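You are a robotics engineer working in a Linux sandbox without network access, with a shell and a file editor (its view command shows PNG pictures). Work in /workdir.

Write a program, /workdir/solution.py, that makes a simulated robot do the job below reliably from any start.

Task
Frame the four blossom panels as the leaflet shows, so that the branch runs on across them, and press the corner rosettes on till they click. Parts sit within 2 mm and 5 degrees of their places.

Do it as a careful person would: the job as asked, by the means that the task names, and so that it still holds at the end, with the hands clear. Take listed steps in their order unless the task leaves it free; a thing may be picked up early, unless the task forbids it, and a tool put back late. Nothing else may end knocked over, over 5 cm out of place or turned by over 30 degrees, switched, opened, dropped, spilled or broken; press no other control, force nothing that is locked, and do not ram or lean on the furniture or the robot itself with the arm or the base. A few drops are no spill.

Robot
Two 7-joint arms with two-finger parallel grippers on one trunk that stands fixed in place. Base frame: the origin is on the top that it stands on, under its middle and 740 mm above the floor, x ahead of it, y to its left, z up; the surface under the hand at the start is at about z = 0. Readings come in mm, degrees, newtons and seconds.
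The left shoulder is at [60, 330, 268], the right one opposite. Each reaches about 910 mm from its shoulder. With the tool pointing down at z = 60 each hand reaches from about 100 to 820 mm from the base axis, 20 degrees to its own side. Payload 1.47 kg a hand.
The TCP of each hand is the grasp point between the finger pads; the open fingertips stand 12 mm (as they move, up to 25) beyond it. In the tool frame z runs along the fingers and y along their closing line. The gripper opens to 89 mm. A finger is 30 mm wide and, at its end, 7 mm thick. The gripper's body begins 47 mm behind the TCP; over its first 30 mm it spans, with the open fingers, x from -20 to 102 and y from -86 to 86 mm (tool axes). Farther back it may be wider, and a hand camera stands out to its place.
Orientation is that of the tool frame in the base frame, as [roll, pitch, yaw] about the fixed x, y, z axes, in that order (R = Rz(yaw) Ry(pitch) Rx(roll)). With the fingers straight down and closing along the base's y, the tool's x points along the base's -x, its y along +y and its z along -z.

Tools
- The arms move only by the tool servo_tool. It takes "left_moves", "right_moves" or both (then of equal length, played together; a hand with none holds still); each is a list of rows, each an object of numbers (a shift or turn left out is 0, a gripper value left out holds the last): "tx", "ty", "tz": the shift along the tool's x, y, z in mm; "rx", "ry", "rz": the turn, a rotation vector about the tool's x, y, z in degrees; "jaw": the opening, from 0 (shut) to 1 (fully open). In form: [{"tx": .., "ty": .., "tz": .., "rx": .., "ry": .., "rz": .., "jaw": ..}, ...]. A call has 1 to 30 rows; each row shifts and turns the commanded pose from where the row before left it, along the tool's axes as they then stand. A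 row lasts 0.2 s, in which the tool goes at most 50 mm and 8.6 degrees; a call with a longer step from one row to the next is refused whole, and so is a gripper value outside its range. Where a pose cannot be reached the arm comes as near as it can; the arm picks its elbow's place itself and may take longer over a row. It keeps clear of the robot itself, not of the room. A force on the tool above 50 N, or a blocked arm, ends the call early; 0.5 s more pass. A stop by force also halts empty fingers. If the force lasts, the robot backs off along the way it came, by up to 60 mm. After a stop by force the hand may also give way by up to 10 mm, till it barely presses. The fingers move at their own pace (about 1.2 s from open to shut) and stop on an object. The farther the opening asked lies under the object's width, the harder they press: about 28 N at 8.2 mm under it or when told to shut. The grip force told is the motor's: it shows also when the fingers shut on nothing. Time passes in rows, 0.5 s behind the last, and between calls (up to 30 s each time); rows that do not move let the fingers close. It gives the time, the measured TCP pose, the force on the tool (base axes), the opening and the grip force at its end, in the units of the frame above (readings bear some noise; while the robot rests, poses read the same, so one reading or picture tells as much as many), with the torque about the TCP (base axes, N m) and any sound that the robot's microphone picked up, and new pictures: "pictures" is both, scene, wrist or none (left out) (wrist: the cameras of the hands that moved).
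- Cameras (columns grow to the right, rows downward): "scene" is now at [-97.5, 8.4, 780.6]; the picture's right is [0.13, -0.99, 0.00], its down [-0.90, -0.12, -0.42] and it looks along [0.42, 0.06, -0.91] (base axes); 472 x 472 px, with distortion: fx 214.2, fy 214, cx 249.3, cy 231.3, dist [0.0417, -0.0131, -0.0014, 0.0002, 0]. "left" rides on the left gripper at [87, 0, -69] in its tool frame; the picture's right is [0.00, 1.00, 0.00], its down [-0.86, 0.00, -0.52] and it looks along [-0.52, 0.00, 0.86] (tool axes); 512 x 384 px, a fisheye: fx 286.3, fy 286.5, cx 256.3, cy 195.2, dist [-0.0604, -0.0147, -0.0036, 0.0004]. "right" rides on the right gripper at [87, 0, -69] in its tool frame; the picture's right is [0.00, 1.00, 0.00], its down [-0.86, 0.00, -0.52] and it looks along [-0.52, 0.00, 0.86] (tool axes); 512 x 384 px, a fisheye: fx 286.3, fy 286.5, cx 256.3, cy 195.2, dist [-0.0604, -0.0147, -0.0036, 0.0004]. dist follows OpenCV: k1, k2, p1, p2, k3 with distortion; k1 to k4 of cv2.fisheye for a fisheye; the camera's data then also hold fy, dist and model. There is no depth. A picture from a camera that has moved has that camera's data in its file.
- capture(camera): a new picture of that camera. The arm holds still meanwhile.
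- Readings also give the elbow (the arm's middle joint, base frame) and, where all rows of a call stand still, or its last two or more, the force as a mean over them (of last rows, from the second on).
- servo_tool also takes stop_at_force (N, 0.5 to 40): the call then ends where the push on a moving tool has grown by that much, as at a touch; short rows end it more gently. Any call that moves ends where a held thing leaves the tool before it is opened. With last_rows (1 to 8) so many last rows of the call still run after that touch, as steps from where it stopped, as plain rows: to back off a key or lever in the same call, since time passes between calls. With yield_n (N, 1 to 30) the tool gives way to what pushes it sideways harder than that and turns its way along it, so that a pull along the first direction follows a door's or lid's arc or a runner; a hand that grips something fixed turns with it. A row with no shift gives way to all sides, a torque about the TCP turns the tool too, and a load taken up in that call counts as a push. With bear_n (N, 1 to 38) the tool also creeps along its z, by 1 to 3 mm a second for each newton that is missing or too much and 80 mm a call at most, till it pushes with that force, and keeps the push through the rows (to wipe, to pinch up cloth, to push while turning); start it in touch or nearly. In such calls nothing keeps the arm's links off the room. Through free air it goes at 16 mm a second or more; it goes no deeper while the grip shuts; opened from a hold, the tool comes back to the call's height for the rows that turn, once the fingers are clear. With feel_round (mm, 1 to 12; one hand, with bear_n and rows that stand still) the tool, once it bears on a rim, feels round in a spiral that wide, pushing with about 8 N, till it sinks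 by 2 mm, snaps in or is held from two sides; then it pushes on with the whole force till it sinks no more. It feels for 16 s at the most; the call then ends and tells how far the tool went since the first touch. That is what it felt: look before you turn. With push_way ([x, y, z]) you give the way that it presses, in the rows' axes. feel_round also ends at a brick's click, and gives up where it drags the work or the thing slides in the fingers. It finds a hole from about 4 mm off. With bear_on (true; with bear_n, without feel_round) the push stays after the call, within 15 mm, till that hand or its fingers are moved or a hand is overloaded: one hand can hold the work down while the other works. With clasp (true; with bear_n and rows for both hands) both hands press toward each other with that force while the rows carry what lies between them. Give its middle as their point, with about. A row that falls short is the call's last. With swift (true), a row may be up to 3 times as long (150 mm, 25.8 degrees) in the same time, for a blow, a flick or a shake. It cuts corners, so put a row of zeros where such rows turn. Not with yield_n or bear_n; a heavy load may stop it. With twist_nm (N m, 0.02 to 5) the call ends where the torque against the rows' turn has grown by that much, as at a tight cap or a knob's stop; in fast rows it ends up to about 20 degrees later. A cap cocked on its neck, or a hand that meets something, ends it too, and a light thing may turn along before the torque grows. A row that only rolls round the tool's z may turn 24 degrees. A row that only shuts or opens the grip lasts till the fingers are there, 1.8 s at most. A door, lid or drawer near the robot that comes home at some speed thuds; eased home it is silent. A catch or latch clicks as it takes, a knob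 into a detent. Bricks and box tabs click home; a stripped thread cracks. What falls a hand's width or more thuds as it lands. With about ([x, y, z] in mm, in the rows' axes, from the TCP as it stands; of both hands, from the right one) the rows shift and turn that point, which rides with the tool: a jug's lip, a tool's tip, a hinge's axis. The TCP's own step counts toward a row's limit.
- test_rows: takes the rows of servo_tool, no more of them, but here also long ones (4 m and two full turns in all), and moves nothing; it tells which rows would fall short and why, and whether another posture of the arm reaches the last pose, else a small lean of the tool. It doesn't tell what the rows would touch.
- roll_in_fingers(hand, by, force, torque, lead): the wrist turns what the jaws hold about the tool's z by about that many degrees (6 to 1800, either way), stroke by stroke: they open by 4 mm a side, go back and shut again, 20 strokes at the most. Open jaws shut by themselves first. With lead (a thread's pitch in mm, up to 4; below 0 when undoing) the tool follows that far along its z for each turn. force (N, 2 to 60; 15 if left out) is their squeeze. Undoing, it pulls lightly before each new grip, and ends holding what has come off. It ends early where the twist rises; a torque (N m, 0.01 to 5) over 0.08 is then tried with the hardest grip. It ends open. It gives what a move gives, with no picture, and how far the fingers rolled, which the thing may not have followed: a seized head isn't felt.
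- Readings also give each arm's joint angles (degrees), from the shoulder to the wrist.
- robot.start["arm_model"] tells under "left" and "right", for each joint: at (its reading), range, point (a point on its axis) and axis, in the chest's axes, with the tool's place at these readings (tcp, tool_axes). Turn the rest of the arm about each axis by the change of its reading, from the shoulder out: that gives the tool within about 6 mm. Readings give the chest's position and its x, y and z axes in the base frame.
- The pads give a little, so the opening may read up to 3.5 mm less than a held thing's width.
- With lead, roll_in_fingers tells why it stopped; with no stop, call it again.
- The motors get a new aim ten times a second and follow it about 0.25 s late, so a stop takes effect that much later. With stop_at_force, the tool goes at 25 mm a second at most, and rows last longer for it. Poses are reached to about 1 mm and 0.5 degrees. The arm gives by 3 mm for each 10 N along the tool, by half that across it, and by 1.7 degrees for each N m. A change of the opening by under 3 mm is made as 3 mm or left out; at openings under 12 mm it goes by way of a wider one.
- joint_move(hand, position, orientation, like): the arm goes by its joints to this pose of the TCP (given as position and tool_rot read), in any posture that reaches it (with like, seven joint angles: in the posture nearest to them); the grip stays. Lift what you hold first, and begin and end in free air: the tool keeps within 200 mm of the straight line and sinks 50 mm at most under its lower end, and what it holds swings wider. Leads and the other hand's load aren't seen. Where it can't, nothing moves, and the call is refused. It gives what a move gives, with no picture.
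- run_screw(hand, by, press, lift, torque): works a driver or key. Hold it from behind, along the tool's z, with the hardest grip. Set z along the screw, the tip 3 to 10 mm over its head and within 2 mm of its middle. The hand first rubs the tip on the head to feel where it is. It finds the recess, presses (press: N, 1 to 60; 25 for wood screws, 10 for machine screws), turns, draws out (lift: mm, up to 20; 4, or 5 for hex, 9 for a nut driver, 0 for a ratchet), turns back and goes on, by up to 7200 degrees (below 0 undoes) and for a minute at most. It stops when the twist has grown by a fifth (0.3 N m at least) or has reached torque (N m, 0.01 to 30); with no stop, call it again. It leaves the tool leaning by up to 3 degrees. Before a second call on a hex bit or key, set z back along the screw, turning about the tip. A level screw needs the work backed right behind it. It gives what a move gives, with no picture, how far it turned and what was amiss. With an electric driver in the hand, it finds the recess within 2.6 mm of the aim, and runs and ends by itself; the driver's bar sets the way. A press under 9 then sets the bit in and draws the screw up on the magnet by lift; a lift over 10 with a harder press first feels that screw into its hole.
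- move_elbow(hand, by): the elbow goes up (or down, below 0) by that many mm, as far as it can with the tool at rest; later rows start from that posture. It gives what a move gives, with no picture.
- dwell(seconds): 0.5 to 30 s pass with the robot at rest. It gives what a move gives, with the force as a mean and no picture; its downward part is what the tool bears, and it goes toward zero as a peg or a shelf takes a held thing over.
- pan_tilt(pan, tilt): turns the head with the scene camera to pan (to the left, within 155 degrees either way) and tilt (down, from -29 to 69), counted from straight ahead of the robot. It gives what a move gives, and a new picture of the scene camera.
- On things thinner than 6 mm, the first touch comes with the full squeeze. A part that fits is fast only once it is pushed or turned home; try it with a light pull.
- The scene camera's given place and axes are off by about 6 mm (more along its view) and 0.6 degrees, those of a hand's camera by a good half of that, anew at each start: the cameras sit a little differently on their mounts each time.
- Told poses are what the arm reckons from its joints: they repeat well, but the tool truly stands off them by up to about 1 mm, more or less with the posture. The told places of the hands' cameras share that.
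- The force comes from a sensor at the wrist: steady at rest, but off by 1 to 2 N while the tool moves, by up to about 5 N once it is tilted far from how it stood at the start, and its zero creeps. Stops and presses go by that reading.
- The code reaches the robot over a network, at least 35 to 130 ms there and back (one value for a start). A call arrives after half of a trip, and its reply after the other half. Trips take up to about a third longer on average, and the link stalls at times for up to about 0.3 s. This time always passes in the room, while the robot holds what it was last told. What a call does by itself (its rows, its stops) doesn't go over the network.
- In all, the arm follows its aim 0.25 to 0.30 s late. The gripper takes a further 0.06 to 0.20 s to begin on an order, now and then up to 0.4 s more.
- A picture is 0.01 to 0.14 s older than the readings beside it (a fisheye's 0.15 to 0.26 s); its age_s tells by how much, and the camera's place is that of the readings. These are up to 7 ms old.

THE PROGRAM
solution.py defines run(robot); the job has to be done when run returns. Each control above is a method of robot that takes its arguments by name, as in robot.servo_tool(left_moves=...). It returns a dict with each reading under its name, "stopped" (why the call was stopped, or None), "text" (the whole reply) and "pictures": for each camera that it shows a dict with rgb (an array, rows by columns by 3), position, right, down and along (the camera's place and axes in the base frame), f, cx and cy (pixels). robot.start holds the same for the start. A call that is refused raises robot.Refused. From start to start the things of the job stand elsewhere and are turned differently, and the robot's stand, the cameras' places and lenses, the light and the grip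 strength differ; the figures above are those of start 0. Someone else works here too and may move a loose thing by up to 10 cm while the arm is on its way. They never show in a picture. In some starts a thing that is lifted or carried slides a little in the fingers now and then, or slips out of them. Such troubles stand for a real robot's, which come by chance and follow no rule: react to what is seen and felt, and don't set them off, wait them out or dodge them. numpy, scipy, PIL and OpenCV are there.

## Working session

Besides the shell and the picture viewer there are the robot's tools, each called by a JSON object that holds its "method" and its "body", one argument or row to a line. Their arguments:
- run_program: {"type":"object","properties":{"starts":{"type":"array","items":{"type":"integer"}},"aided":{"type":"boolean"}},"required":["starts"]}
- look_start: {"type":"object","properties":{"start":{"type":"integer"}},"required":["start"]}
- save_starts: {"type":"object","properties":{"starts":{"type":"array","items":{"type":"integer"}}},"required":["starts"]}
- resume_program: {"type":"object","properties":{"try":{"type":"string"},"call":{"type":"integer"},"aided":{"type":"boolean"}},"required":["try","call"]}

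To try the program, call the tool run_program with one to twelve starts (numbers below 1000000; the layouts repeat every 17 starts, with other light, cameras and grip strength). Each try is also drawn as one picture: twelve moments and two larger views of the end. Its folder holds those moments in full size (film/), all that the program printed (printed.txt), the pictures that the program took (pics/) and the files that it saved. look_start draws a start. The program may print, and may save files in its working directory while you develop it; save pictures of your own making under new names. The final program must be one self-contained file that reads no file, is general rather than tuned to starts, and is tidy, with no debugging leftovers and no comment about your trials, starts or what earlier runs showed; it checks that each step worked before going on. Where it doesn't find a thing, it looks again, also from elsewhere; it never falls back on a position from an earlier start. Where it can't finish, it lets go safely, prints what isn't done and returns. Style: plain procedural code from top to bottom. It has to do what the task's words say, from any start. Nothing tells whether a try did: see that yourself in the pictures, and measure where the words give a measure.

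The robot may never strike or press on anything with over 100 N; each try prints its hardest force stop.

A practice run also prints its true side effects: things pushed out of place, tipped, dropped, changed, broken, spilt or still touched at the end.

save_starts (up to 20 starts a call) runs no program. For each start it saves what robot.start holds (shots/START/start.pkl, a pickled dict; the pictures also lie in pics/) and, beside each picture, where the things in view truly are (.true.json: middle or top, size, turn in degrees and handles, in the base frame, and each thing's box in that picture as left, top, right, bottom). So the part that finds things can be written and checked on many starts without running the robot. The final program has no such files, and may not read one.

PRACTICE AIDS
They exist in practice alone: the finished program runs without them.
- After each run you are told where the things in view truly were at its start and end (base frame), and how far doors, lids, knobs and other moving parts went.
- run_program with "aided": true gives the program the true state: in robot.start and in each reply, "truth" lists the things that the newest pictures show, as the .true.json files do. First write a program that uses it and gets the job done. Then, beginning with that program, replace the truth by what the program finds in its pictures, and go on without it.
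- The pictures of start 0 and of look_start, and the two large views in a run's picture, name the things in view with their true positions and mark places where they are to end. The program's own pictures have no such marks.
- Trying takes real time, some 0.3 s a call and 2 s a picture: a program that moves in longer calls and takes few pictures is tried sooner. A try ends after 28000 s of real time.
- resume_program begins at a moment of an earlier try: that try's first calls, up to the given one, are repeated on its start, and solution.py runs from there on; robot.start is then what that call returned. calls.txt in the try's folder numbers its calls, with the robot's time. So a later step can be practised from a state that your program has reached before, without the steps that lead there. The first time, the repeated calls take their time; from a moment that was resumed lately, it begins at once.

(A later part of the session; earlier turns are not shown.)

```bash
cd /workdir && cmp solution.py /tmp/final_e.py && echo same && wc -l solution.py && ls && cat dev/endchk.py && ls -d */ | head -50
```

```text
same
1950 solution.py
build.sh
dev
pics
runs
shots
solution.py
src
start0
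import numpy as np,sys
def check(name,txt):
    v=np.array([[float(x) for x in r.split()] for r in txt.split(';')]); b,parts=v[0],v[1:]
    best=None
    for dy in np.linspace(-.5,.5,11):
        yaw=parts[0,3] if abs((parts[0,3]-b[3]+90)%180-90)>3 else b[3]+180*round((parts[0,3]-b[3])/180)
        a=np.radians(yaw+dy); R=np.array([[np.cos(a),np.sin(a)],[-np.sin(a),np.cos(a)]]); L=(parts[:,:2]-b[:2])@R.T
        nom=[(-93,0),(-31,0),(31,.5),(93,-2.5)]+[(0,88*np.sign(l[1])) if abs(l[0])<50 else (134*np.sign(l[0]),0) for l in L[4:8]]+[(134*np.sign(l[0]),88*np.sign(l[1])) for l in L[8:]]
        e=np.linalg.norm(L-nom,axis=1)
        if best is None or (e**2).sum()<(best**2).sum(): best=e
    turn=max(abs((parts[8:,3]-yaw+22.5)%45-22.5).max(),abs((parts[:4,3]-yaw+180)%360-180).max(),abs((parts[4:8,3]-yaw+45)%90-45).max())
    print(name,'worst mm %.1f'%best.max(),'worst turn',turn,'heights ok',(parts[:,2]==[18]*4+[22]*4+[40]*4).all())
for l in sys.stdin:
    if l.strip(): check(*l.split(':'))
dev/
pics/
runs/
shots/
src/
start0/
```

```bash
cd /workdir && ls runs | tail -15 && ls runs/$(ls runs | tail -1) | head -30
```

```text
082_start276
082_start282
082_start286
083_start294
083_start295
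083_start296
083_start297
083_start298
083_start299
083_start300
083_start301
083_start302
083_start303
083_start304
083_start305
calls.txt
film
film.png
pics
printed.txt
solution.py
```

```bash
cd /workdir && sed -n 1,420p solution.py
```

```text
"""Frames the four blossom panels: panels, long mouldings, short mouldings, rosettes.

Lengths are in mm and angles in degrees. A pose is a 4 x 4 matrix. A part's own frame has its
origin in the middle of its underside and x along its length.
"""
from contextlib import suppress
from itertools import islice, product
from types import SimpleNamespace

import cv2
import numpy as np
from numpy.linalg import inv, norm
from scipy.ndimage import gaussian_filter1d, map_coordinates
from scipy.spatial.transform import Rotation

HANDS = ("left", "right")
OTHER = {"left": "right", "right": "left"}
OUTWARD = {"left": 1, "right": -1}

# What the program knows at present: the last readings, the arms and the things on the table.
now = SimpleNamespace()


class Trouble(Exception):
    """A step did not work out."""


# ---------------------------------------------------------------- poses and solids

def pose(x=0.0, y=0.0, z=0.0, yaw=0.0, pitch=0.0, roll=0.0):
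    matrix = np.eye(4)
    matrix[:3, :3] = Rotation.from_euler("xyz", [roll, pitch, yaw], degrees=True).as_matrix()
    matrix[:3, 3] = x, y, z
    return matrix


def from_step(step):
    """The pose for a shift and a rotation vector."""
    matrix = np.eye(4)
    matrix[:3, :3] = cv2.Rodrigues(np.radians(step[3:6]))[0]
    matrix[:3, 3] = step[:3]
    return matrix


def step_between(start, end):
    """Shift and rotation vector from one pose to another, in the axes of the first."""
    change = inv(start) @ end
    return np.r_[change[:3, 3], Rotation.from_matrix(change[:3, :3]).as_rotvec(degrees=True)]


def carried(frame, points):
    return np.asarray(points, float) @ frame[:3, :3].T + frame[:3, 3]


def raised(frame, by):
    return pose(z=by) @ frame


def yaw_of(frame):
    return np.degrees(np.arctan2(frame[1, 0], frame[0, 0]))


def wrapped(angle):
    return (angle + 180) % 360 - 180


def unit(vectors):
    return vectors / (norm(vectors, axis=-1, keepdims=True) + 1e-12)


def prism(outline, low, high):
    """An upright convex prism, as ten planes (outward normal and offset), some of them repeated."""
    outline = np.asarray(outline, float)
    along = unit(np.roll(outline, -1, 0) - outline)
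    normals = np.c_[along[:, 1], -along[:, 0]]
    sides = np.c_[normals, np.zeros(len(outline)), -(normals * outline).sum(1)]
    return np.resize(np.vstack([sides, [0, 0, 1, -high], [0, 0, -1, low]]), (10, 4))


def oblong(x0, x1, y0, y1):
    (x0, x1), (y0, y1) = sorted((x0, x1)), sorted((y0, y1))
    return [(x0, y0), (x1, y0), (x1, y1), (x0, y1)]


def octagon(radius, x=0.0, y=0.0):
    """An octagon with flats toward x and y; the radius is that of its corners."""
    angles = np.radians(np.arange(22.5, 360, 45))
    return np.c_[x + radius * np.cos(angles), y + radius * np.sin(angles)]


def solids_at(frame, prisms):
    return np.array([prism(*shape) for shape in prisms]).reshape(-1, 10, 4) @ inv(frame)


def distance_to(solids, points):
    """Roughly how far each point is from the nearest solid; never more than it truly is."""
    return (np.tensordot(points, solids[..., :3], (-1, -1)) + solids[..., 3]).max(-1).min(-1, initial=np.inf)


def ray_lengths(solids, eye, rays):
    """How far each ray goes till it meets each solid (infinite where it misses)."""
    rate = np.tensordot(rays, solids[..., :3], (-1, -1)) + 1e-12
    reach = -(solids[..., :3] @ eye + solids[..., 3]) / rate
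    enter = np.where(rate < 0, reach, 0).max(-1)
    leave = np.where(rate > 0, reach, np.inf).min(-1)
    return np.where(enter < leave, enter, np.inf)


# ---------------------------------------------------------------- the kit

POCKET = (46.6, 140.6)
POCKET_X = (-93, -31, 31, 93)
POCKET_FLOOR, BOARD_TOP, FRAME_TOP, PEG_TOP, ROSETTE_TOP = 9, 12, 32, 40, 47
PEG_X, PEG_Y = 134, 88
CORNERS = list(product((-PEG_X, PEG_X), (-PEG_Y, PEG_Y)))

# The leaflet's picture: the panels from left to right, with the middles of their blossoms.
BLOSSOMS = {
    "white": [(54, -12), (15.5, 3)],
    "pink": [(33, -8), (0.5, 10), (-58, -8)],
    "red": [(62, 8), (44, -10), (-19, 7), (-44, -10)],
    "blue": [(39, 9), (-7, -8), (-27, 11), (-48, -8), (-67, 8)],
}

# Each kind of thing as prisms (outline, low, high), and its length and width.
PRISMS = {
    "panel": [(oblong(-70, 70, -23, 23), 0, 15.7)],
    "long": [(oblong(-121.5, 121.5, -12, 12), 0, 17.7)]
            + [(oblong(s * 121, s * 146, -12, 12), 0, 10) for s in (-1, 1)],
    "short": [(oblong(-76, 76, -12, 12), 0, 17.7)]
             + [(oblong(s * 75.5, s * 100, -12, 12), 10, 20) for s in (-1, 1)],
    "rosette": [(octagon(13.4), 0, 8), (octagon(11.3), 7.5, 11)],
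    "board": [(oblong(-146, 146, -100, 100), 0, POCKET_FLOOR)]
             + [(oblong(-146, 146, s * 71.5, s * 100), 8, BOARD_TOP) for s in (-1, 1)]
             + [(oblong(s * 117.5, s * 146, -99, 99), 8, BOARD_TOP) for s in (-1, 1)]
             + [(oblong(x - 6.5, x + 6.5, -99, 99), 8, BOARD_TOP) for x in (-62, 0, 62)],
}
# What is not gold on a part: the blossoms and a rosette's jewel.
TRIM = {name: [(octagon(11.8, *middle), 15, 18.5) for middle in middles] for name, middles in BLOSSOMS.items()}
TRIM["rosette"] = [(octagon(5), 10, 14.5)]
FLUTES = {"long": [(oblong(-115, 115, -8, 8), 15, 21)], "short": [(oblong(-70, 70, -8, 8), 15, 21)]}
PEGS = [(octagon(4.5, x, y), BOARD_TOP, PEG_TOP) for x, y in CORNERS]
SIZE = {"panel": (140, 46), "long": (292, 24), "short": (200, 24), "rosette": (24, 24),
        "board": (292, 200), "leaflet": (420, 193)}
THICKNESS = {"panel": 15.7, "long": 20, "short": 20, "rosette": 11}
LEAFLET_HEIGHT = 265

# The parts in the leaflet's order, and how many there are of each.
COUNT = {"panel": 4, "long": 2, "short": 2, "rosette": 4}


# ---------------------------------------------------------------- cameras

CAMERA_MOUNT = pose(87, 0, -69, yaw=90, roll=-31.17)
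# From this much green on, a pixel is too bright to show its colour.
GLARE = 240


def project(lens, camera, points):
    """The pixels at which a camera sees these points, and whether they are well inside its picture."""
    local = (points - camera[:3, 3]) @ camera[:3, :3]
    sideways = norm(local[..., :2], axis=-1) + 1e-9
    angle = np.arctan2(sideways, local[..., 2])
    if lens["model"] == "fisheye":
        radius = angle * np.polyval([*lens["dist"][3::-1], 1], angle ** 2)
    else:
        slope = np.tan(np.minimum(angle, 1.0))
        radius = slope * np.polyval([lens["dist"][4], lens["dist"][1], lens["dist"][0], 1], slope ** 2)
    pixels = local[..., :2] * (radius / sideways)[..., None] * [lens["f"], lens["fy"]] + [lens["cx"], lens["cy"]]
    size = np.array(lens["rgb"].shape[1::-1])
    return pixels, (angle < 0.98) & (pixels > 4).all(-1) & (pixels < size - 5).all(-1)


def sample(image, pixels):
    """An image's channels at these pixels."""
    at = [pixels[..., 1], pixels[..., 0]]
    channels = np.moveaxis(image, 2, 0)
    return np.stack([map_coordinates(channel, at, float, order=1, mode="nearest") for channel in channels], -1)


def tint_of(rgb):
    """Red and blue against green, as logarithms: a shadow leaves them much as they are."""
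    logs = np.log(rgb + 6)
    return logs[..., [0, 2]] - logs[..., [1]]


def smoothed(lens):
    return cv2.GaussianBlur(lens["rgb"].astype(np.float32), (0, 0), 0.7)


def told_pose(lens):
    """A camera's pose as it comes with the picture."""
    camera = np.eye(4)
    camera[:3] = np.transpose([lens[key] for key in ("right", "down", "along", "position")])
    return camera


def table_tint(lens):
    """The table's tint in this camera: whatever the colour cast, it is the least red large thing before the robot."""
    x, y = np.meshgrid(np.arange(0, 600, 4.0), np.arange(-330, 330, 4.0))
    pixels, seen = project(lens, told_pose(lens), np.dstack([x, y, 0 * x]))
    rgb = sample(smoothed(lens), pixels[seen])
    tints = tint_of(rgb[rgb[:, 1] > np.median(rgb[:, 1]) / 3])
    tint = np.median(tints[tints[:, 0] <= np.quantile(tints[:, 0], 0.2)], axis=0)
    for _ in range(3):
        misses = abs(tints - tint).max(1)
        tint = np.median(tints[misses < misses.min() + 0.14], axis=0)
    return tint


def colours(tint, table):
    """Which pixels are gold and which are the table's green."""
    red, blue = np.moveaxis(tint - table, -1, 0)
    return (red > 0.2) & (blue < -0.22), (abs(red) < 0.14) & (abs(blue) < 0.2)


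def look(hand):
    """A picture from a hand's camera, taken at rest, with the pose of the tool."""
    servo(hand, [{}], pictures="wrist")
    lens = now.read["pictures"][hand]
    tint = tint_of(smoothed(lens))
    return SimpleNamespace(hand=hand, lens=lens, tool=tool_pose(hand), gap=finger_gap(hand), tint=tint)


def camera_of(view):
    return view.tool @ now.arms[view.hand].mount


def find_table(lens):
    """The table's top in a picture of the scene camera: its pose (y toward the wall) and size."""
    x, y = np.meshgrid(np.arange(-700, 1300, 5.0), np.arange(-1300, 1300, 5.0))
    pixels, seen = project(lens, told_pose(lens), np.dstack([x, y, 0 * x]))
    green = colours(tint_of(smoothed(lens)), table_tint(lens))[1]
    top = cv2.remap(green.astype(np.uint8), pixels.astype(np.float32), None, cv2.INTER_NEAREST) & seen
    count, labels, stats, _ = cv2.connectedComponentsWithStats(cv2.morphologyEx(top, cv2.MORPH_OPEN, np.ones((5, 5))))
    top = np.isin(labels, [i for i in range(1, count) if stats[i, cv2.CC_STAT_AREA] > 400])
    centre, size, yaw = cv2.minAreaRect(np.c_[x[top], y[top]].astype(np.float32))
    yaw = (yaw + 90 * (size[0] < size[1])) % 180 - 180
    return pose(*centre, yaw=yaw), (max(size), min(size))


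def inside_edge(points):
    """How far points are inside the table's edge."""
    return (np.array(now.table_size) / 2 - abs(carried(inv(now.table), points)[..., :2])).min(-1)


# ---------------------------------------------------------------- fitting outlines to pictures

# How far a pose may be from the guess: along x, y, z (mm) and about them (degrees).
ON_TABLE = np.array([10, 10, 0.7, 0.3, 0.2, 5])
GROUND = [(oblong(-3000, 3000, -3000, 3000), -100, -8)]
BOARD_NEARBY = np.array([4, 4, 0.3, 0.1, 0.1, 1.5])
# The tint of the board's dark grey against that of the table's green.
BOARD_TINT = (0.29, 0.16)


def edges_of(outline, low, high, upright=True):
    """Points on a prism's edges, each with the edge's direction and the normals of its two faces."""
    corners = np.c_[outline, np.zeros(len(outline))]
    sides = np.roll(corners, -1, 0) - corners
    up = np.array([0, 0, 1.0])
    normals = unit(np.cross(sides, up))
    edges = []
    for corner, side, normal, before in zip(corners, sides, normals, np.roll(normals, 1, 0)):
        count = int(np.clip(np.sqrt(norm(side)) * 2, 3, 28))
        for share in np.linspace(0, 1, count + 2)[1:-1]:
            edges += [(corner + share * side + z * up, unit(side), normal, face)
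                      for z, face in ((low, -up), (high, up))]
        if upright:
            edges += [(corner + z * up, up, normal, before) for z in np.linspace(low, high, 5)[1:-1]]
    return edges


EDGES = {kind: np.array([edge for shape in shapes for edge in edges_of(*shape)])
         for kind, shapes in PRISMS.items()}
EDGES["board"] = np.array(edges_of(oblong(-146, 146, -100, 100), 0, BOARD_TOP) + [
    edge for x in POCKET_X for edge in edges_of(
        oblong(x - POCKET[0] / 2, x + POCKET[0] / 2, -POCKET[1] / 2, POCKET[1] / 2)[::-1],
        POCKET_FLOOR, BOARD_TOP, upright=False)])


def thing(kind, frame, name=None):
    return SimpleNamespace(kind=kind, name=name or kind, pose=frame, seat=None,
                           astray=False, fallen=False, clicked=False, rest=(0, 0), misses=0)


def put_board(frame):
    """Notes where the board is, and with it what is seated on it."""
    now.board.pose = frame
    for part in now.parts:
        if part.seat is not None:
            part.pose = frame @ part.seat


def finger_solids(view):
    """The fingers and their linkage, as they stand in a picture."""
    inner, shapes = view.gap / 2 - 0.5, []
    for side in (-1, 1):
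        shapes += [(oblong(-16, 16, side * inner, side * (inner + 9.5)), 0, finger_length(view.gap) + 1),
                   (oblong(-17, 17, side * inner, side * (inner + 18)), -38, 8),
                   (oblong(-24, 24, side * inner, side * 95), -90, -22)]
    return solids_at(view.tool, shapes + [(oblong(-60, 38, -55, 55), -130, -48)])


def is_sunk(item):
    """A panel in its pocket shows by its bright top face alone; all else by its colour's outline."""
    return item.kind == "panel" and item.seat is not None


def visible_edges(view, item):
    """Which edge points of a thing lie on its outline in this view, with the table or board behind.

    Also gives these points, the edge's direction, the way outward and whether the table is behind."""
    eye = camera_of(view)[:3, 3]
    points = carried(item.pose, EDGES[item.kind][:, 0])
    along, one_face, other_face = np.moveaxis(EDGES[item.kind][:, 1:] @ item.pose[:3, :3].T, 1, 0)
    rays = points - eye
    chosen = other_face[:, 2] > 0.9 if is_sunk(item) else (rays * one_face).sum(1) * (rays * other_face).sum(1) < 0
    chosen &= project(view.lens, camera_of(view), points)[1]
    outward = unit(np.cross(along, rays))
    outward *= np.sign((outward * (one_face + other_face * (not is_sunk(item)))).sum(1))[:, None]
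    x, y = np.array(now.table_size) / 2 + 25
    groups = [solids_at(item.pose, PRISMS[item.kind]), solids_at(now.table, [(oblong(-x, x, -y, y), -12, -8)]),
              solids_at(now.board.pose, PRISMS["board"]), solids_at(now.board.pose, PEGS),
              finger_solids(view), now.tall]
    groups += [solids_at(part.pose, PRISMS[part.kind]) for part in now.parts if part is not item]
    groups += [solids_at(part.pose, TRIM.get(part.name, [])) for part in now.parts]
    owner = np.repeat(np.arange(len(groups)), [len(group) for group in groups])
    probes = [unit(rays[chosen]) + aside * outward[chosen] for aside in (-0.008, 0.002, 0.012)]
    inside, *outside = (owner[ray_lengths(np.vstack(groups), eye, probe).argmin(1)] for probe in probes)
    backdrop = (0, 1) if item.kind == "board" else (0, 2) if is_sunk(item) else (1, 2)
    clear = (inside == 0) & np.isin(outside, backdrop).all(0)
    chosen[chosen] = clear
    return chosen, points[chosen], along[chosen], outward[chosen], outside[1][clear] == 1


def edge_marks(view, item, reach):
    """Looks across a thing's outline, `reach` pixels either way, for where its colour ends."""
    chosen, points, along, outward, on_green = visible_edges(view, item)
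    pixels, ahead, beside = (project(view.lens, camera_of(view), points + d)[0] for d in (0, along, outward))
    tangent = unit(ahead - pixels)
    normal = tangent[:, ::-1] * [1, -1]
    normal *= np.sign((normal * (beside - pixels)).sum(1))[:, None]
    steps = np.arange(-reach - 3.5, reach + 3.6, 0.25)
    at = pixels[:, None] + steps[:, None] * normal[:, None]
    profile = np.mean([sample(view.lens["rgb"], at + aside * tangent[:, None]) for aside in (-2, -1, 0, 1, 2)], axis=0)
    backdrop = now.arms[view.hand].table_tint + np.outer(~on_green, BOARD_TINT)
    shade = np.tanh(norm(tint_of(profile) - backdrop[:, None], axis=2) / 0.35)
    if is_sunk(item):
        shade = np.sqrt(profile) @ (0.1, 0.1, 0)
    elif item.kind in ("panel", "board"):
        shade[~on_green] = np.log(profile[~on_green] + 12) @ ((1, 0, -1) if item.kind == "panel" else (0, -1, 0))
    fall = -4 * gaussian_filter1d(shade, 3, axis=1, order=1, mode="nearest")
    peak = (fall * (1 - 0.4 * (steps / steps[-1]) ** 2))[:, 12:-12].argmax(1) + 12
    rows = np.arange(len(peak))
    found, middle = fall[rows, peak] > 0.05, peak

    # The edge lies where the colour is half way from that inside to that outside.
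    for _ in range(2):
        centre = np.clip(np.round(middle).astype(int), 12, len(steps) - 13)
        window = profile[rows[:, None], centre[:, None] + np.arange(-12, 13)]
        window -= window[:, -4:].mean(1, keepdims=True)
        contrast = window[:, :4].mean(1, keepdims=True)
        inside = np.clip((window * contrast).sum(2) / ((contrast ** 2).sum(2) + 1e-6), 0, 1)
        middle = np.clip(centre + 17 * (inside[:, 4:-4].mean(1) - 0.5), peak - 7, peak + 7)
    shift = steps[0] + middle / 4
    return SimpleNamespace(
        view=view, points=points, pixels=pixels + shift[:, None] * normal, normal=normal, shift=shift,
        found=found & (abs(shift) < reach), lengthwise=abs(EDGES[item.kind][chosen, 1, 0]) > 0.7)


def misfit(marks, camera, motion):
    """How many pixels the outline, moved by `motion`, is off the marks."""
    pixels = project(marks.view.lens, camera, carried(motion, marks.points))[0]
    return ((pixels - marks.pixels) * marks.normal).sum(1)[marks.found]


def best_step(residuals, guess, spread, scale):
    """The step with the least residuals, outliers aside, that stays near the guess."""
    step = np.zeros(len(spread))
    errors = residuals(step)
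    slopes = np.transpose([(residuals(d) - errors) / 0.01 for d in 0.01 * np.eye(len(spread))])
    for factor in (4, 3, 2, 1.5, 1, 1, 1):
        weights = 1 / (1 + ((errors + slopes @ step) / (factor * scale)) ** 2)
        normal = slopes.T * weights @ slopes + np.diag(spread ** -2.0)
        step = np.linalg.solve(normal, guess * spread ** -2.0 - slopes.T * weights @ errors)
    return step


def fit(item, views, spread, reach=8, axes=None):
    """Moves a thing, and what is seated on it, till its outline lies on the pictures' edges.

    The spread holds in the thing's own frame, or in `axes` if that is given. Returns the share of
    the outline that then lies on an edge, along the thing or across it, whichever is less."""
    if not views:
        return 0
    members = [item] + [part for part in now.parts if item is now.board and part.seat is not None]
    guess = item.pose if axes is None else axes
    pivot = inv(item.pose) @ guess
    for search in [reach] * 2 + [r for r in (8, 4) if r < reach] + [3, 2]:
        marks = [edge_marks(view, member, search) for view in views for member in members]
        frame = item.pose @ pivot

        def residuals(step):
            motion = frame @ from_step(step) @ inv(frame)
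            return np.concatenate([misfit(m, camera_of(m.view), motion) for m in marks])

        step = best_step(residuals, step_between(frame, guess), spread, 0.2 + search / 8)
        item.pose = frame @ from_step(step) @ inv(pivot)
        if item is now.board:
            put_board(item.pose)
    marks = [edge_marks(view, member, 3) for view in views for member in members]
    good = np.concatenate([m.found & (abs(m.shift) < 2) for m in marks])
    lengthwise = np.concatenate([m.lengthwise for m in marks])
    groups = [] if item.kind in ("rosette", "board") else [good[lengthwise], good[~lengthwise]]
    return min([good.sum() / max(len(good), 8)] + [group.mean() for group in groups if len(group) > 3])


def calibrate(views):
    """Finds how the cameras truly sit on the hands, from views of the board as it lies still."""
```

{"method": "run_program", "body": {
  "starts": [306,307,308,309,310,311,312,313,314,315,316,317]
}}

```text
start 306: the program ran to its end; ended at 766 s after 586 calls; force stops 0; side effects: none; picture: runs/084_start306/film.png
truly, at the start (base frame, mm): frame back board middle [266.0, 78.0, 20.0], turned -93.0 degrees; white blossom panel middle [507.0, -244.0, 9.0], turned -65.0 degrees; pink blossom panel middle [294.0, -148.0, 9.0], turned -101.0 degrees; red blossom panel middle [458.0, 55.0, 9.0], turned -4.0 degrees; blue blossom panel middle [487.0, -407.0, 9.0], turned 150.0 degrees; long gilt moulding middle [302.0, 278.0, 10.0], turned -3.0 degrees; short gilt moulding middle [351.0, 408.0, 10.0], turned 180.0 degrees; long gilt moulding middle [274.0, 360.0, 10.0], turned -3.0 degrees; short gilt moulding middle [339.0, 559.0, 10.0], turned 98.0 degrees; corner rosette middle [270.0, -314.0, 8.0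], turned 31.0 degrees; corner rosette middle [63.0, -172.0, 8.0], turned -54.0 degrees; corner rosette middle [159.0, -206.0, 8.0], turned -160.0 degrees; corner rosette middle [331.0, -226.0, 8.0], turned 110.0 degrees; leaflet middle [665.0, 125.0, 133.0], turned -89.0 degrees
truly, at the end (base frame, mm): frame back board middle [265.0, 79.0, 20.0], turned -93.0 degrees; white blossom panel middle [270.0, 172.0, 18.0], turned -93.0 degrees; pink blossom panel middle [267.0, 109.0, 18.0], turned -93.0 degrees; red blossom panel middle [263.0, 48.0, 18.0], turned -93.0 degrees; blue blossom panel middle [257.0, -13.0, 18.0], turned -93.0 degrees; long gilt moulding middle [353.0, 74.0, 22.0], turned -93.0 degrees; short gilt moulding middle [258.0, -55.0, 22.0], turned 177.0 degrees; long gilt moulding middle [177.0, 84.0, 22.0], turned -93.0 degrees; short gilt moulding middle [272.0, 213.0, 22.0], turned -3.0 degrees; corner rosette middle [346.0, -60.0, 40.0], turned 42.0 degrees; corner rosette middle [184.0, 217.0, 40.0], turned -93.0 degrees; corner rosette middle [359.0, 208.0, 40.0], turned 133.0 degrees; corner rosette middle [170.0, -51.0, 40.0], turned 87.0 degrees

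start 307: the program ran to its end; ended at 768 s after 588 calls; force stops 0; side effects: none; picture: runs/084_start307/film.png
truly, at the start (base frame, mm): frame back board middle [330.0, 150.0, 20.0], turned -90.0 degrees; white blossom panel middle [441.0, -141.0, 9.0], turned 83.0 degrees; pink blossom panel middle [237.0, -82.0, 9.0], turned -61.0 degrees; red blossom panel middle [435.0, -52.0, 9.0], turned 84.0 degrees; blue blossom panel middle [254.0, -214.0, 9.0], turned -94.0 degrees; long gilt moulding middle [302.0, 346.0, 10.0], turned 7.0 degrees; short gilt moulding middle [373.0, 597.0, 10.0], turned -12.0 degrees; long gilt moulding middle [247.0, 443.0, 10.0], turned -13.0 degrees; short gilt moulding middle [308.0, 531.0, 10.0], turned 2.0 degrees; corner rosette middle [572.0, -201.0, 8.0], turned 155.0 degrees; corner rosette middle [124.0, 34.0, 8.0], turned -116.0 degrees; corner rosette middle [219.0, -339.0, 8.0], turned 140.0 degrees; corner rosette middle [358.0, -278.0, 8.0], turned 89.0 degrees; leaflet middle [618.0, 207.0, 133.0], turned -91.0 degrees
truly, at the end (base frame, mm): frame back board middle [330.0, 149.0, 20.0], turned -90.0 degrees; white blossom panel middle [329.0, 242.0, 18.0], turned -90.0 degrees; pink blossom panel middle [330.0, 180.0, 18.0], turned -90.0 degrees; red blossom panel middle [331.0, 119.0, 18.0], turned -90.0 degrees; blue blossom panel middle [328.0, 56.0, 18.0], turned -90.0 degrees; long gilt moulding middle [418.0, 149.0, 22.0], turned -90.0 degrees; short gilt moulding middle [329.0, 284.0, 22.0], turned 0.0 degrees; long gilt moulding middle [241.0, 149.0, 22.0], turned -90.0 degrees; short gilt moulding middle [330.0, 15.0, 22.0], turned 0.0 degrees; corner rosette middle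 [241.0, 283.0, 40.0], turned -90.0 degrees; corner rosette middle [417.0, 284.0, 40.0], turned -89.0 degrees; corner rosette middle [242.0, 15.0, 40.0], turned 45.0 degrees; corner rosette middle [418.0, 16.0, 40.0], turned 90.0 degrees

start 308: the program ran to its end; ended at 800 s after 581 calls; force stops 0; side effects: none; picture: runs/084_start308/film.png
truly, at the start (base frame, mm): frame back board middle [341.0, 110.0, 20.0], turned 26.0 degrees; white blossom panel middle [394.0, -420.0, 9.0], turned -143.0 degrees; pink blossom panel middle [253.0, -101.0, 9.0], turned -87.0 degrees; red blossom panel middle [559.0, -193.0, 9.0], turned 75.0 degrees; blue blossom panel middle [349.0, -191.0, 9.0], turned -100.0 degrees; long gilt moulding middle [338.0, 309.0, 10.0], turned 2.0 degrees; short gilt moulding middle [380.0, 416.0, 10.0], turned 0.0 degrees; long gilt moulding middle [409.0, 369.0, 10.0], turned -1.0 degrees; short gilt moulding middle [409.0, 509.0, 10.0], turned -179.0 degrees; corner rosette middle [224.0, -221.0, 8.0], turned 158.0 degrees; corner rosette middle [360.0, -281.0, 8.0], turned -87.0 degrees; corner rosette middle [139.0, -256.0, 8.0], turned 124.0 degrees; corner rosette middle [526.0, -298.0, 8.0], turned 87.0 degrees; leaflet middle [659.0, 88.0, 133.0], turned -92.0 degrees
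truly, at the end (base frame, mm): frame back board middle [341.0, 109.0, 20.0], turned 26.0 degrees; white blossom panel middle [425.0, 150.0, 18.0], turned -154.0 degrees; pink blossom panel middle [369.0, 123.0, 18.0], turned -154.0 degrees; red blossom panel middle [314.0, 95.0, 18.0], turned -154.0 degrees; blue blossom panel middle [256.0, 71.0, 18.0], turned -154.0 degrees; long gilt moulding middle [380.0, 30.0, 22.0], turned 26.0 degrees; short gilt moulding middle [462.0, 168.0, 22.0], turned -64.0 degrees; long gilt moulding middle [302.0, 188.0, 22.0], turned 26.0 degrees; short gilt moulding middle [220.0, 50.0, 22.0], turned 116.0 degrees; corner rosette middle [259.0, -29.0, 40.0], turned -154.0 degrees; corner rosette middle [182.0, 130.0, 40.0], turned -19.0 degrees; corner rosette middle [423.0, 247.0, 40.0], turned 116.0 degrees; corner rosette middle [500.0, 89.0, 40.0], turned 117.0 degrees

start 309: the program ran to its end; ended at 768 s after 563 calls; force stops 0; side effects: none; picture: runs/084_start309/film.png
truly, at the start (base frame, mm): frame back board middle [331.0, -13.0, 20.0], turned -14.0 degrees; white blossom panel middle [477.0, -487.0, 9.0], turned -111.0 degrees; pink blossom panel middle [250.0, -224.0, 9.0], turned -62.0 degrees; red blossom panel middle [425.0, -218.0, 9.0], turned 87.0 degrees; blue blossom panel middle [526.0, -329.0, 9.0], turned 129.0 degrees; long gilt moulding middle [341.0, 179.0, 10.0], turned -3.0 degrees; short gilt moulding middle [385.0, 464.0, 10.0], turned -17.0 degrees; long gilt moulding middle [297.0, 254.0, 10.0], turned 8.0 degrees; short gilt moulding middle [394.0, 349.0, 10.0], turned 8.0 degrees; corner rosette middle [282.0, -312.0, 8.0], turned -149.0 degrees; corner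 rosette middle [408.0, -291.0, 8.0], turned 89.0 degrees; corner rosette middle [600.0, -229.0, 8.0], turned -73.0 degrees; corner rosette middle [349.0, -346.0, 8.0], turned -58.0 degrees; leaflet middle [663.0, 58.0, 133.0], turned -90.0 degrees
truly, at the end (base frame, mm): frame back board middle [330.0, -14.0, 20.0], turned -14.0 degrees; white blossom panel middle [240.0, 8.0, 18.0], turned -14.0 degrees; pink blossom panel middle [301.0, -7.0, 18.0], turned -14.0 degrees; red blossom panel middle [361.0, -21.0, 18.0], turned -14.0 degrees; blue blossom panel middle [420.0, -39.0, 18.0], turned -14.0 degrees; long gilt moulding middle [309.0, -100.0, 22.0], turned -14.0 degrees; short gilt moulding middle [200.0, 17.0, 22.0], turned -104.0 degrees; long gilt moulding middle [352.0, 71.0, 22.0], turned 166.0 degrees; short gilt moulding middle [461.0, -47.0, 22.0], turned -104.0 degrees; corner rosette middle [179.0, -68.0, 40.0], turned -148.0 degrees; corner rosette middle [481.0, 39.0, 40.0], turned 122.0 degrees; corner rosette middle [221.0, 103.0, 40.0], turned -14.0 degrees; corner rosette middle [440.0, -132.0, 40.0], turned -60.0 degrees

start 310: the program ran to its end; ended at 897 s after 632 calls; force stops 0; side effects: none; picture: runs/084_start310/film.png
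truly, at the start (base frame, mm): frame back board middle [284.0, -49.0, 20.0], turned -1.0 degrees; white blossom panel middle [650.0, -335.0, 9.0], turned -147.0 degrees; pink blossom panel middle [169.0, -242.0, 9.0], turned -176.0 degrees; red blossom panel middle [286.0, -576.0, 9.0], turned -104.0 degrees; blue blossom panel middle [92.0, -539.0, 9.0], turned 147.0 degrees; long gilt moulding middle [401.0, 115.0, 10.0], turned 1.0 degrees; short gilt moulding middle [404.0, 258.0, 10.0], turned 4.0 degrees; long gilt moulding middle [379.0, 164.0, 10.0], turned -2.0 degrees; short gilt moulding middle [348.0, 380.0, 10.0], turned -3.0 degrees; corner rosette middle [348.0, -206.0, 8.0], turned -88.0 degrees; corner rosette middle [337.0, -466.0, 8.0], turned -90.0 degrees; corner rosette middle [135.0, -412.0, 8.0], turned 130.0 degrees; corner rosette middle [351.0, -291.0, 8.0], turned 53.0 degrees; leaflet middle [667.0, -20.0, 133.0], turned -92.0 degrees
truly, at the end (base frame, mm): frame back board middle [284.0, -48.0, 20.0], turned 0.0 degrees; white blossom panel middle [191.0, -48.0, 18.0], turned -1.0 degrees; pink blossom panel middle [254.0, -48.0, 18.0], turned 0.0 degrees; red blossom panel middle [316.0, -48.0, 18.0], turned 0.0 degrees; blue blossom panel middle [377.0, -51.0, 18.0], turned 0.0 degrees; long gilt moulding middle [285.0, 40.0, 22.0], turned 0.0 degrees; short gilt moulding middle [418.0, -49.0, 22.0], turned -90.0 degrees; long gilt moulding middle [284.0, -136.0, 22.0], turned -1.0 degrees; short gilt moulding middle [150.0, -47.0, 22.0], turned -90.0 degrees; corner rosette middle [419.0, 39.0, 40.0], turned -45.0 degrees; corner rosette middle [149.0, -135.0, 40.0], turned 0.0 degrees; corner rosette middle [417.0, -137.0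, 40.0], turned 179.0 degrees; corner rosette middle [151.0, 41.0, 40.0], turned 136.0 degrees
Trouble: the panel does not lie in its seat

start 311: the program ran to its end; ended at 1065 s after 755 calls; force stops 0; side effects: none; picture: runs/084_start311/film.png
truly, at the start (base frame, mm): frame back board middle [365.0, 200.0, 20.0], turned -175.0 degrees; white blossom panel middle [615.0, -208.0, 9.0], turned 96.0 degrees; pink blossom panel middle [285.0, -39.0, 9.0], turned -160.0 degrees; red blossom panel middle [534.0, -98.0, 9.0], turned 94.0 degrees; blue blossom panel middle [487.0, -381.0, 9.0], turned 95.0 degrees; long gilt moulding middle [406.0, 528.0, 10.0], turned -6.0 degrees; short gilt moulding middle [366.0, 425.0, 10.0], turned -2.0 degrees; long gilt moulding middle [356.0, 360.0, 10.0], turned -2.0 degrees; short gilt moulding middle [397.0, 469.0, 10.0], turned 0.0 degrees; corner rosette middle [203.0, -300.0, 8.0], turned 91.0 degrees; corner rosette middle [340.0, -227.0, 8.0], turned 11.0 degrees; corner rosette middle [207.0, -119.0, 8.0], turned 35.0 degrees; corner rosette middle [229.0, -186.0, 8.0], turned 45.0 degrees; leaflet middle [666.0, 169.0, 133.0], turned -90.0 degrees
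truly, at the end (base frame, mm): frame back board middle [364.0, 199.0, 20.0], turned -175.0 degrees; white blossom panel middle [457.0, 208.0, 18.0], turned -174.0 degrees; pink blossom panel middle [395.0, 202.0, 18.0], turned -175.0 degrees; red blossom panel middle [334.0, 196.0, 18.0], turned -175.0 degrees; blue blossom panel middle [272.0, 193.0, 18.0], turned -175.0 degrees; long gilt moulding middle [357.0, 287.0, 22.0], turned 5.0 degrees; short gilt moulding middle [498.0, 212.0, 22.0], turned -85.0 degrees; long gilt moulding middle [373.0, 111.0, 22.0], turned 5.0 degrees; short gilt moulding middle [231.0, 187.0, 22.0], turned -85.0 degrees; corner rosette middle [239.0, 99.0, 40.0], turned 139.0 degrees; corner rosette middle [506.0, 124.0, 40.0], turned 7.0 degrees; corner rosette middle [490.0, 299.0, 40.0], turned 95.0 degrees; corner rosette middle [223.0, 274.0, 40.0], turned -82.0 degrees
Trouble: the long is not where it was
Trouble: the fingers missed the rosette

start 312: the program ran to its end; ended at 846 s after 605 calls; force stops 0; side effects: none; picture: runs/084_start312/film.png
truly, at the start (base frame, mm): frame back board middle [396.0, 244.0, 20.0], turned -2.0 degrees; white blossom panel middle [401.0, -122.0, 9.0], turned -32.0 degrees; pink blossom panel middle [562.0, -208.0, 9.0], turned -169.0 degrees; red blossom panel middle [364.0, 62.0, 9.0], turned -128.0 degrees; blue blossom panel middle [149.0, -43.0, 9.0], turned -92.0 degrees; long gilt moulding middle [255.0, 402.0, 10.0], turned 0.0 degrees; short gilt moulding middle [388.0, 517.0, 10.0], turned 0.0 degrees; long gilt moulding middle [267.0, 455.0, 10.0], turned -4.0 degrees; short gilt moulding middle [304.0, 576.0, 10.0], turned -175.0 degrees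; corner rosette middle [179.0, 115.0, 8.0], turned 110.0 degrees; corner rosette middle [281.0, -276.0, 8.0], turned 16.0 degrees; corner rosette middle [218.0, -280.0, 8.0], turned -7.0 degrees; corner rosette middle [187.0, -200.0, 8.0], turned 3.0 degrees; leaflet middle [669.0, 219.0, 133.0], turned -91.0 degrees
truly, at the end (base frame, mm): frame back board middle [394.0, 244.0, 20.0], turned -2.0 degrees; white blossom panel middle [301.0, 247.0, 18.0], turned -2.0 degrees; pink blossom panel middle [364.0, 246.0, 18.0], turned -2.0 degrees; red blossom panel middle [426.0, 244.0, 18.0], turned -2.0 degrees; blue blossom panel middle [487.0, 238.0, 18.0], turned -2.0 degrees; long gilt moulding middle [398.0, 333.0, 22.0], turned -2.0 degrees; short gilt moulding middle [529.0, 239.0, 22.0], turned -92.0 degrees; long gilt moulding middle [392.0, 156.0, 22.0], turned -2.0 degrees; short gilt moulding middle [260.0, 248.0, 22.0], turned -92.0 degrees; corner rosette middle [258.0, 161.0, 40.0], turned 89.0 degrees; corner rosette middle [264.0, 337.0, 40.0], turned -5.0 degrees; corner rosette middle [531.0, 328.0, 40.0], turned 43.0 degrees; corner rosette middle [525.0, 152.0, 40.0], turned -46.0 degrees
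Trouble: the fingers met something above the long

start 313: the program ran to its end; ended at 1131 s after 749 calls; force stops 0; side effects: none; picture: runs/084_start313/film.png
truly, at the start (base frame, mm): frame back board middle [236.0, -114.0, 20.0], turned 153.0 degrees; white blossom panel middle [668.0, -325.0, 9.0], turned 80.0 degrees; pink blossom panel middle [253.0, -321.0, 9.0], turned -80.0 degrees; red blossom panel middle [458.0, -376.0, 9.0], turned 76.0 degrees; blue blossom panel middle [190.0, -489.0, 9.0], turned 166.0 degrees; long gilt moulding middle [389.0, 90.0, 10.0], turned -8.0 degrees; short gilt moulding middle [357.0, 235.0, 10.0], turned -2.0 degrees; long gilt moulding middle [388.0, 160.0, 10.0], turned 4.0 degrees; short gilt moulding middle [274.0, 385.0, 10.0], turned -134.0 degrees; corner rosette middle [446.0, -286.0, 8.0], turned 33.0 degrees; corner rosette middle [294.0, -480.0, 8.0], turned 82.0 degrees; corner rosette middle [271.0, -403.0, 8.0], turned -9.0 degrees; corner rosette middle [263.0, -543.0, 8.0], turned -142.0 degrees; leaflet middle [659.0, 16.0, 133.0], turned -90.0 degrees
truly, at the end (base frame, mm): frame back board middle [236.0, -114.0, 20.0], turned 153.0 degrees; white blossom panel middle [153.0, -73.0, 18.0], turned -27.0 degrees; pink blossom panel middle [209.0, -101.0, 18.0], turned -27.0 degrees; red blossom panel middle [264.0, -128.0, 18.0], turned -27.0 degrees; blue blossom panel middle [318.0, -159.0, 18.0], turned -27.0 degrees; long gilt moulding middle [276.0, -36.0, 22.0], turned -27.0 degrees; short gilt moulding middle [355.0, -176.0, 22.0], turned -117.0 degrees; long gilt moulding middle [196.0, -193.0, 22.0], turned -27.0 degrees; short gilt moulding middle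 [116.0, -53.0, 22.0], turned 63.0 degrees; corner rosette middle [156.0, 25.0, 40.0], turned 108.0 degrees; corner rosette middle [316.0, -253.0, 40.0], turned 108.0 degrees; corner rosette middle [395.0, -97.0, 40.0], turned 63.0 degrees; corner rosette middle [77.0, -132.0, 40.0], turned 64.0 degrees
Trouble: the panel does not lie in its seat
Trouble: stopped in row 15 (left hand): the held thing left the tool; the commanded pose is now the measured one

start 314: the program ran to its end; ended at 1224 s after 800 calls; force stops 0; side effects: none; picture: runs/084_start314/film.png
truly, at the start (base frame, mm): frame back board middle [338.0, -43.0, 20.0], turned -88.0 degrees; white blossom panel middle [513.0, -287.0, 9.0], turned 85.0 degrees; pink blossom panel middle [109.0, -14.0, 9.0], turned 158.0 degrees; red blossom panel middle [499.0, -426.0, 9.0], turned -105.0 degrees; blue blossom panel middle [301.0, -265.0, 9.0], turned 102.0 degrees; long gilt moulding middle [286.0, 207.0, 10.0], turned -1.0 degrees; short gilt moulding middle [352.0, 317.0, 10.0], turned 1.0 degrees; long gilt moulding middle [310.0, 260.0, 10.0], turned 179.0 degrees; short gilt moulding middle [325.0, 455.0, 10.0], turned 136.0 degrees; corner rosette middle [392.0, -383.0, 8.0], turned -94.0 degrees; corner rosette middle [189.0, -214.0, 8.0], turned 127.0 degrees; corner rosette middle [485.0, -172.0, 8.0], turned 25.0 degrees; corner rosette middle [233.0, -416.0, 8.0], turned 162.0 degrees; leaflet middle [621.0, 118.0, 133.0], turned -90.0 degrees
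truly, at the end (base frame, mm): frame back board middle [340.0, -44.0, 20.0], turned -88.0 degrees; white blossom panel middle [338.0, 49.0, 18.0], turned -88.0 degrees; pink blossom panel middle [339.0, -13.0, 18.0], turned -89.0 degrees; red blossom panel middle [341.0, -75.0, 18.0], turned -88.0 degrees; blue blossom panel middle [339.0, -137.0, 18.0], turned -88.0 degrees; long gilt moulding middle [252.0, -47.0, 22.0], turned 92.0 degrees; short gilt moulding middle [344.0, -178.0, 22.0], turned -178.0 degrees; long gilt moulding middle [428.0, -42.0, 22.0], turned 91.0 degrees; short gilt moulding middle [336.0, 90.0, 22.0], turned -178.0 degrees; corner rosette middle [256.0, -180.0, 40.0], turned -43.0 degrees; corner rosette middle [424.0, 92.0, 40.0], turned 135.0 degrees; corner rosette middle [248.0, 88.0, 40.0], turned 92.0 degrees; corner rosette middle [432.0, -176.0, 40.0], turned -133.0 degrees
Trouble: stopped in row 5 (left hand): the held thing left the tool; the commanded pose is now the measured one
Trouble: stopped in row 5 (left hand): the held thing left the tool; the commanded pose is now the measured one

start 315: the program ran to its end; ended at 745 s after 537 calls; force stops 0; side effects: none; picture: runs/084_start315/film.png
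truly, at the start (base frame, mm): frame back board middle [336.0, 272.0, 20.0], turned 91.0 degrees; white blossom panel middle [551.0, -98.0, 9.0], turned -61.0 degrees; pink blossom panel middle [266.0, -17.0, 9.0], turned 64.0 degrees; red blossom panel middle [509.0, 30.0, 9.0], turned 85.0 degrees; blue blossom panel middle [372.0, -170.0, 9.0], turned -32.0 degrees; long gilt moulding middle [309.0, 457.0, 10.0], turned 2.0 degrees; short gilt moulding middle [306.0, 582.0, 10.0], turned 1.0 degrees; long gilt moulding middle [312.0, 515.0, 10.0], turned 1.0 degrees; short gilt moulding middle [274.0, 703.0, 10.0], turned -134.0 degrees; corner rosette middle [89.0, -96.0, 8.0], turned -76.0 degrees; corner rosette middle [239.0, -124.0, 8.0], turned 40.0 degrees; corner rosette middle [267.0, -181.0, 8.0], turned -14.0 degrees; corner rosette middle [141.0, -190.0, 8.0], turned -42.0 degrees; leaflet middle [612.0, 323.0, 133.0], turned -92.0 degrees
truly, at the end (base frame, mm): frame back board middle [336.0, 271.0, 20.0], turned 91.0 degrees; white blossom panel middle [334.0, 364.0, 18.0], turned -89.0 degrees; pink blossom panel middle [335.0, 302.0, 18.0], turned -89.0 degrees; red blossom panel middle [337.0, 241.0, 18.0], turned -89.0 degrees; blue blossom panel middle [335.0, 178.0, 18.0], turned -89.0 degrees; long gilt moulding middle [425.0, 272.0, 22.0], turned -89.0 degrees; short gilt moulding middle [338.0, 137.0, 22.0], turned 1.0 degrees; long gilt moulding middle [248.0, 270.0, 22.0], turned 91.0 degrees; short gilt moulding middle [333.0, 405.0, 22.0], turned -179.0 degrees; corner rosette middle [246.0, 403.0, 40.0], turned 1.0 degrees; corner rosette middle [422.0, 407.0, 40.0], turned 136.0 degrees; corner rosette middle [426.0, 139.0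, 40.0], turned 45.0 degrees; corner rosette middle [251.0, 135.0, 40.0], turned -134.0 degrees

start 316: the program ran to its end; ended at 1430 s after 974 calls; force stops 0; side effects: none; picture: runs/084_start316/film.png
truly, at the start (base frame, mm): frame back board middle [449.0, 140.0, 20.0], turned -140.0 degrees; white blossom panel middle [203.0, -307.0, 9.0], turned -62.0 degrees; pink blossom panel middle [256.0, -100.0, 9.0], turned -42.0 degrees; red blossom panel middle [438.0, -137.0, 9.0], turned -144.0 degrees; blue blossom panel middle [240.0, 326.0, 9.0], turned 162.0 degrees; long gilt moulding middle [556.0, 303.0, 10.0], turned -49.0 degrees; short gilt moulding middle [726.0, 483.0, 10.0], turned 153.0 degrees; long gilt moulding middle [598.0, 355.0, 10.0], turned -42.0 degrees; short gilt moulding middle [647.0, 436.0, 10.0], turned -54.0 degrees; corner rosette middle [195.0, 193.0, 8.0], turned 139.0 degrees; corner rosette middle [193.0, -53.0, 8.0], turned -13.0 degrees; corner rosette middle [139.0, 72.0, 8.0], turned 21.0 degrees; corner rosette middle [432.0, -234.0, 8.0], turned 90.0 degrees; leaflet middle [705.0, 54.0, 133.0], turned -131.0 degrees
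truly, at the end (base frame, mm): frame back board middle [449.0, 139.0, 20.0], turned -140.0 degrees; white blossom panel middle [520.0, 199.0, 18.0], turned -140.0 degrees; pink blossom panel middle [473.0, 159.0, 18.0], turned -140.0 degrees; red blossom panel middle [427.0, 118.0, 18.0], turned -140.0 degrees; blue blossom panel middle [377.0, 81.0, 18.0], turned -140.0 degrees; long gilt moulding middle [393.0, 207.0, 22.0], turned 40.0 degrees; short gilt moulding middle [552.0, 226.0, 22.0], turned 131.0 degrees; long gilt moulding middle [507.0, 72.0, 22.0], turned 40.0 degrees; short gilt moulding middle [347.0, 52.0, 22.0], turned -50.0 degrees; corner rosette middle [494.0, 293.0, 40.0], turned 176.0 degrees; corner rosette middle [290.0, 119.0, 40.0], turned 175.0 degrees; corner rosette middle [608.0, 159.0, 40.0], turned 131.0 degrees; corner rosette middle [404.0, -15.0, 40.0], turned 130.0 degrees
Trouble: stopped in row 25 (right hand): the held thing left the tool; the commanded pose is now the measured one
Trouble: stopped in row 4 (left hand): the held thing left the tool; the commanded pose is now the measured one
Trouble: the panel is not where it was
Trouble: the rosette has slipped out of the fingers

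start 317: the program ran to its end; ended at 841 s after 588 calls; force stops 0; side effects: none; picture: runs/084_start317/film.png
truly, at the start (base frame, mm): frame back board middle [330.0, -33.0, 20.0], turned -93.0 degrees; white blossom panel middle [472.0, -386.0, 9.0], turned -98.0 degrees; pink blossom panel middle [100.0, -189.0, 9.0], turned 105.0 degrees; red blossom panel middle [381.0, -273.0, 9.0], turned -83.0 degrees; blue blossom panel middle [195.0, -329.0, 9.0], turned -66.0 degrees; long gilt moulding middle [340.0, 150.0, 10.0], turned 0.0 degrees; short gilt moulding middle [343.0, 260.0, 10.0], turned 0.0 degrees; long gilt moulding middle [341.0, 205.0, 10.0], turned 5.0 degrees; short gilt moulding middle [139.0, 351.0, 10.0], turned 87.0 degrees; corner rosette middle [393.0, -490.0, 8.0], turned 53.0 degrees; corner rosette middle [306.0, -396.0, 8.0], turned 119.0 degrees; corner rosette middle [625.0, -423.0, 8.0], turned -172.0 degrees; corner rosette middle [530.0, -289.0, 8.0], turned -41.0 degrees; leaflet middle [610.0, -34.0, 133.0], turned -88.0 degrees
truly, at the end (base frame, mm): frame back board middle [330.0, -33.0, 20.0], turned -92.0 degrees; white blossom panel middle [334.0, 60.0, 18.0], turned -92.0 degrees; pink blossom panel middle [331.0, -3.0, 18.0], turned -92.0 degrees; red blossom panel middle [329.0, -64.0, 18.0], turned -92.0 degrees; blue blossom panel middle [324.0, -126.0, 18.0], turned -92.0 degrees; long gilt moulding middle [242.0, -29.0, 22.0], turned 88.0 degrees; short gilt moulding middle [325.0, -167.0, 22.0], turned -3.0 degrees; long gilt moulding middle [418.0, -37.0, 22.0], turned 88.0 degrees; short gilt moulding middle [335.0, 101.0, 22.0], turned 178.0 degrees; corner rosette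 middle [423.0, 97.0, 40.0], turned 134.0 degrees; corner rosette middle [248.0, 104.0, 40.0], turned 177.0 degrees; corner rosette middle [237.0, -164.0, 40.0], turned 179.0 degrees; corner rosette middle [413.0, -171.0, 40.0], turned 42.0 degrees
```

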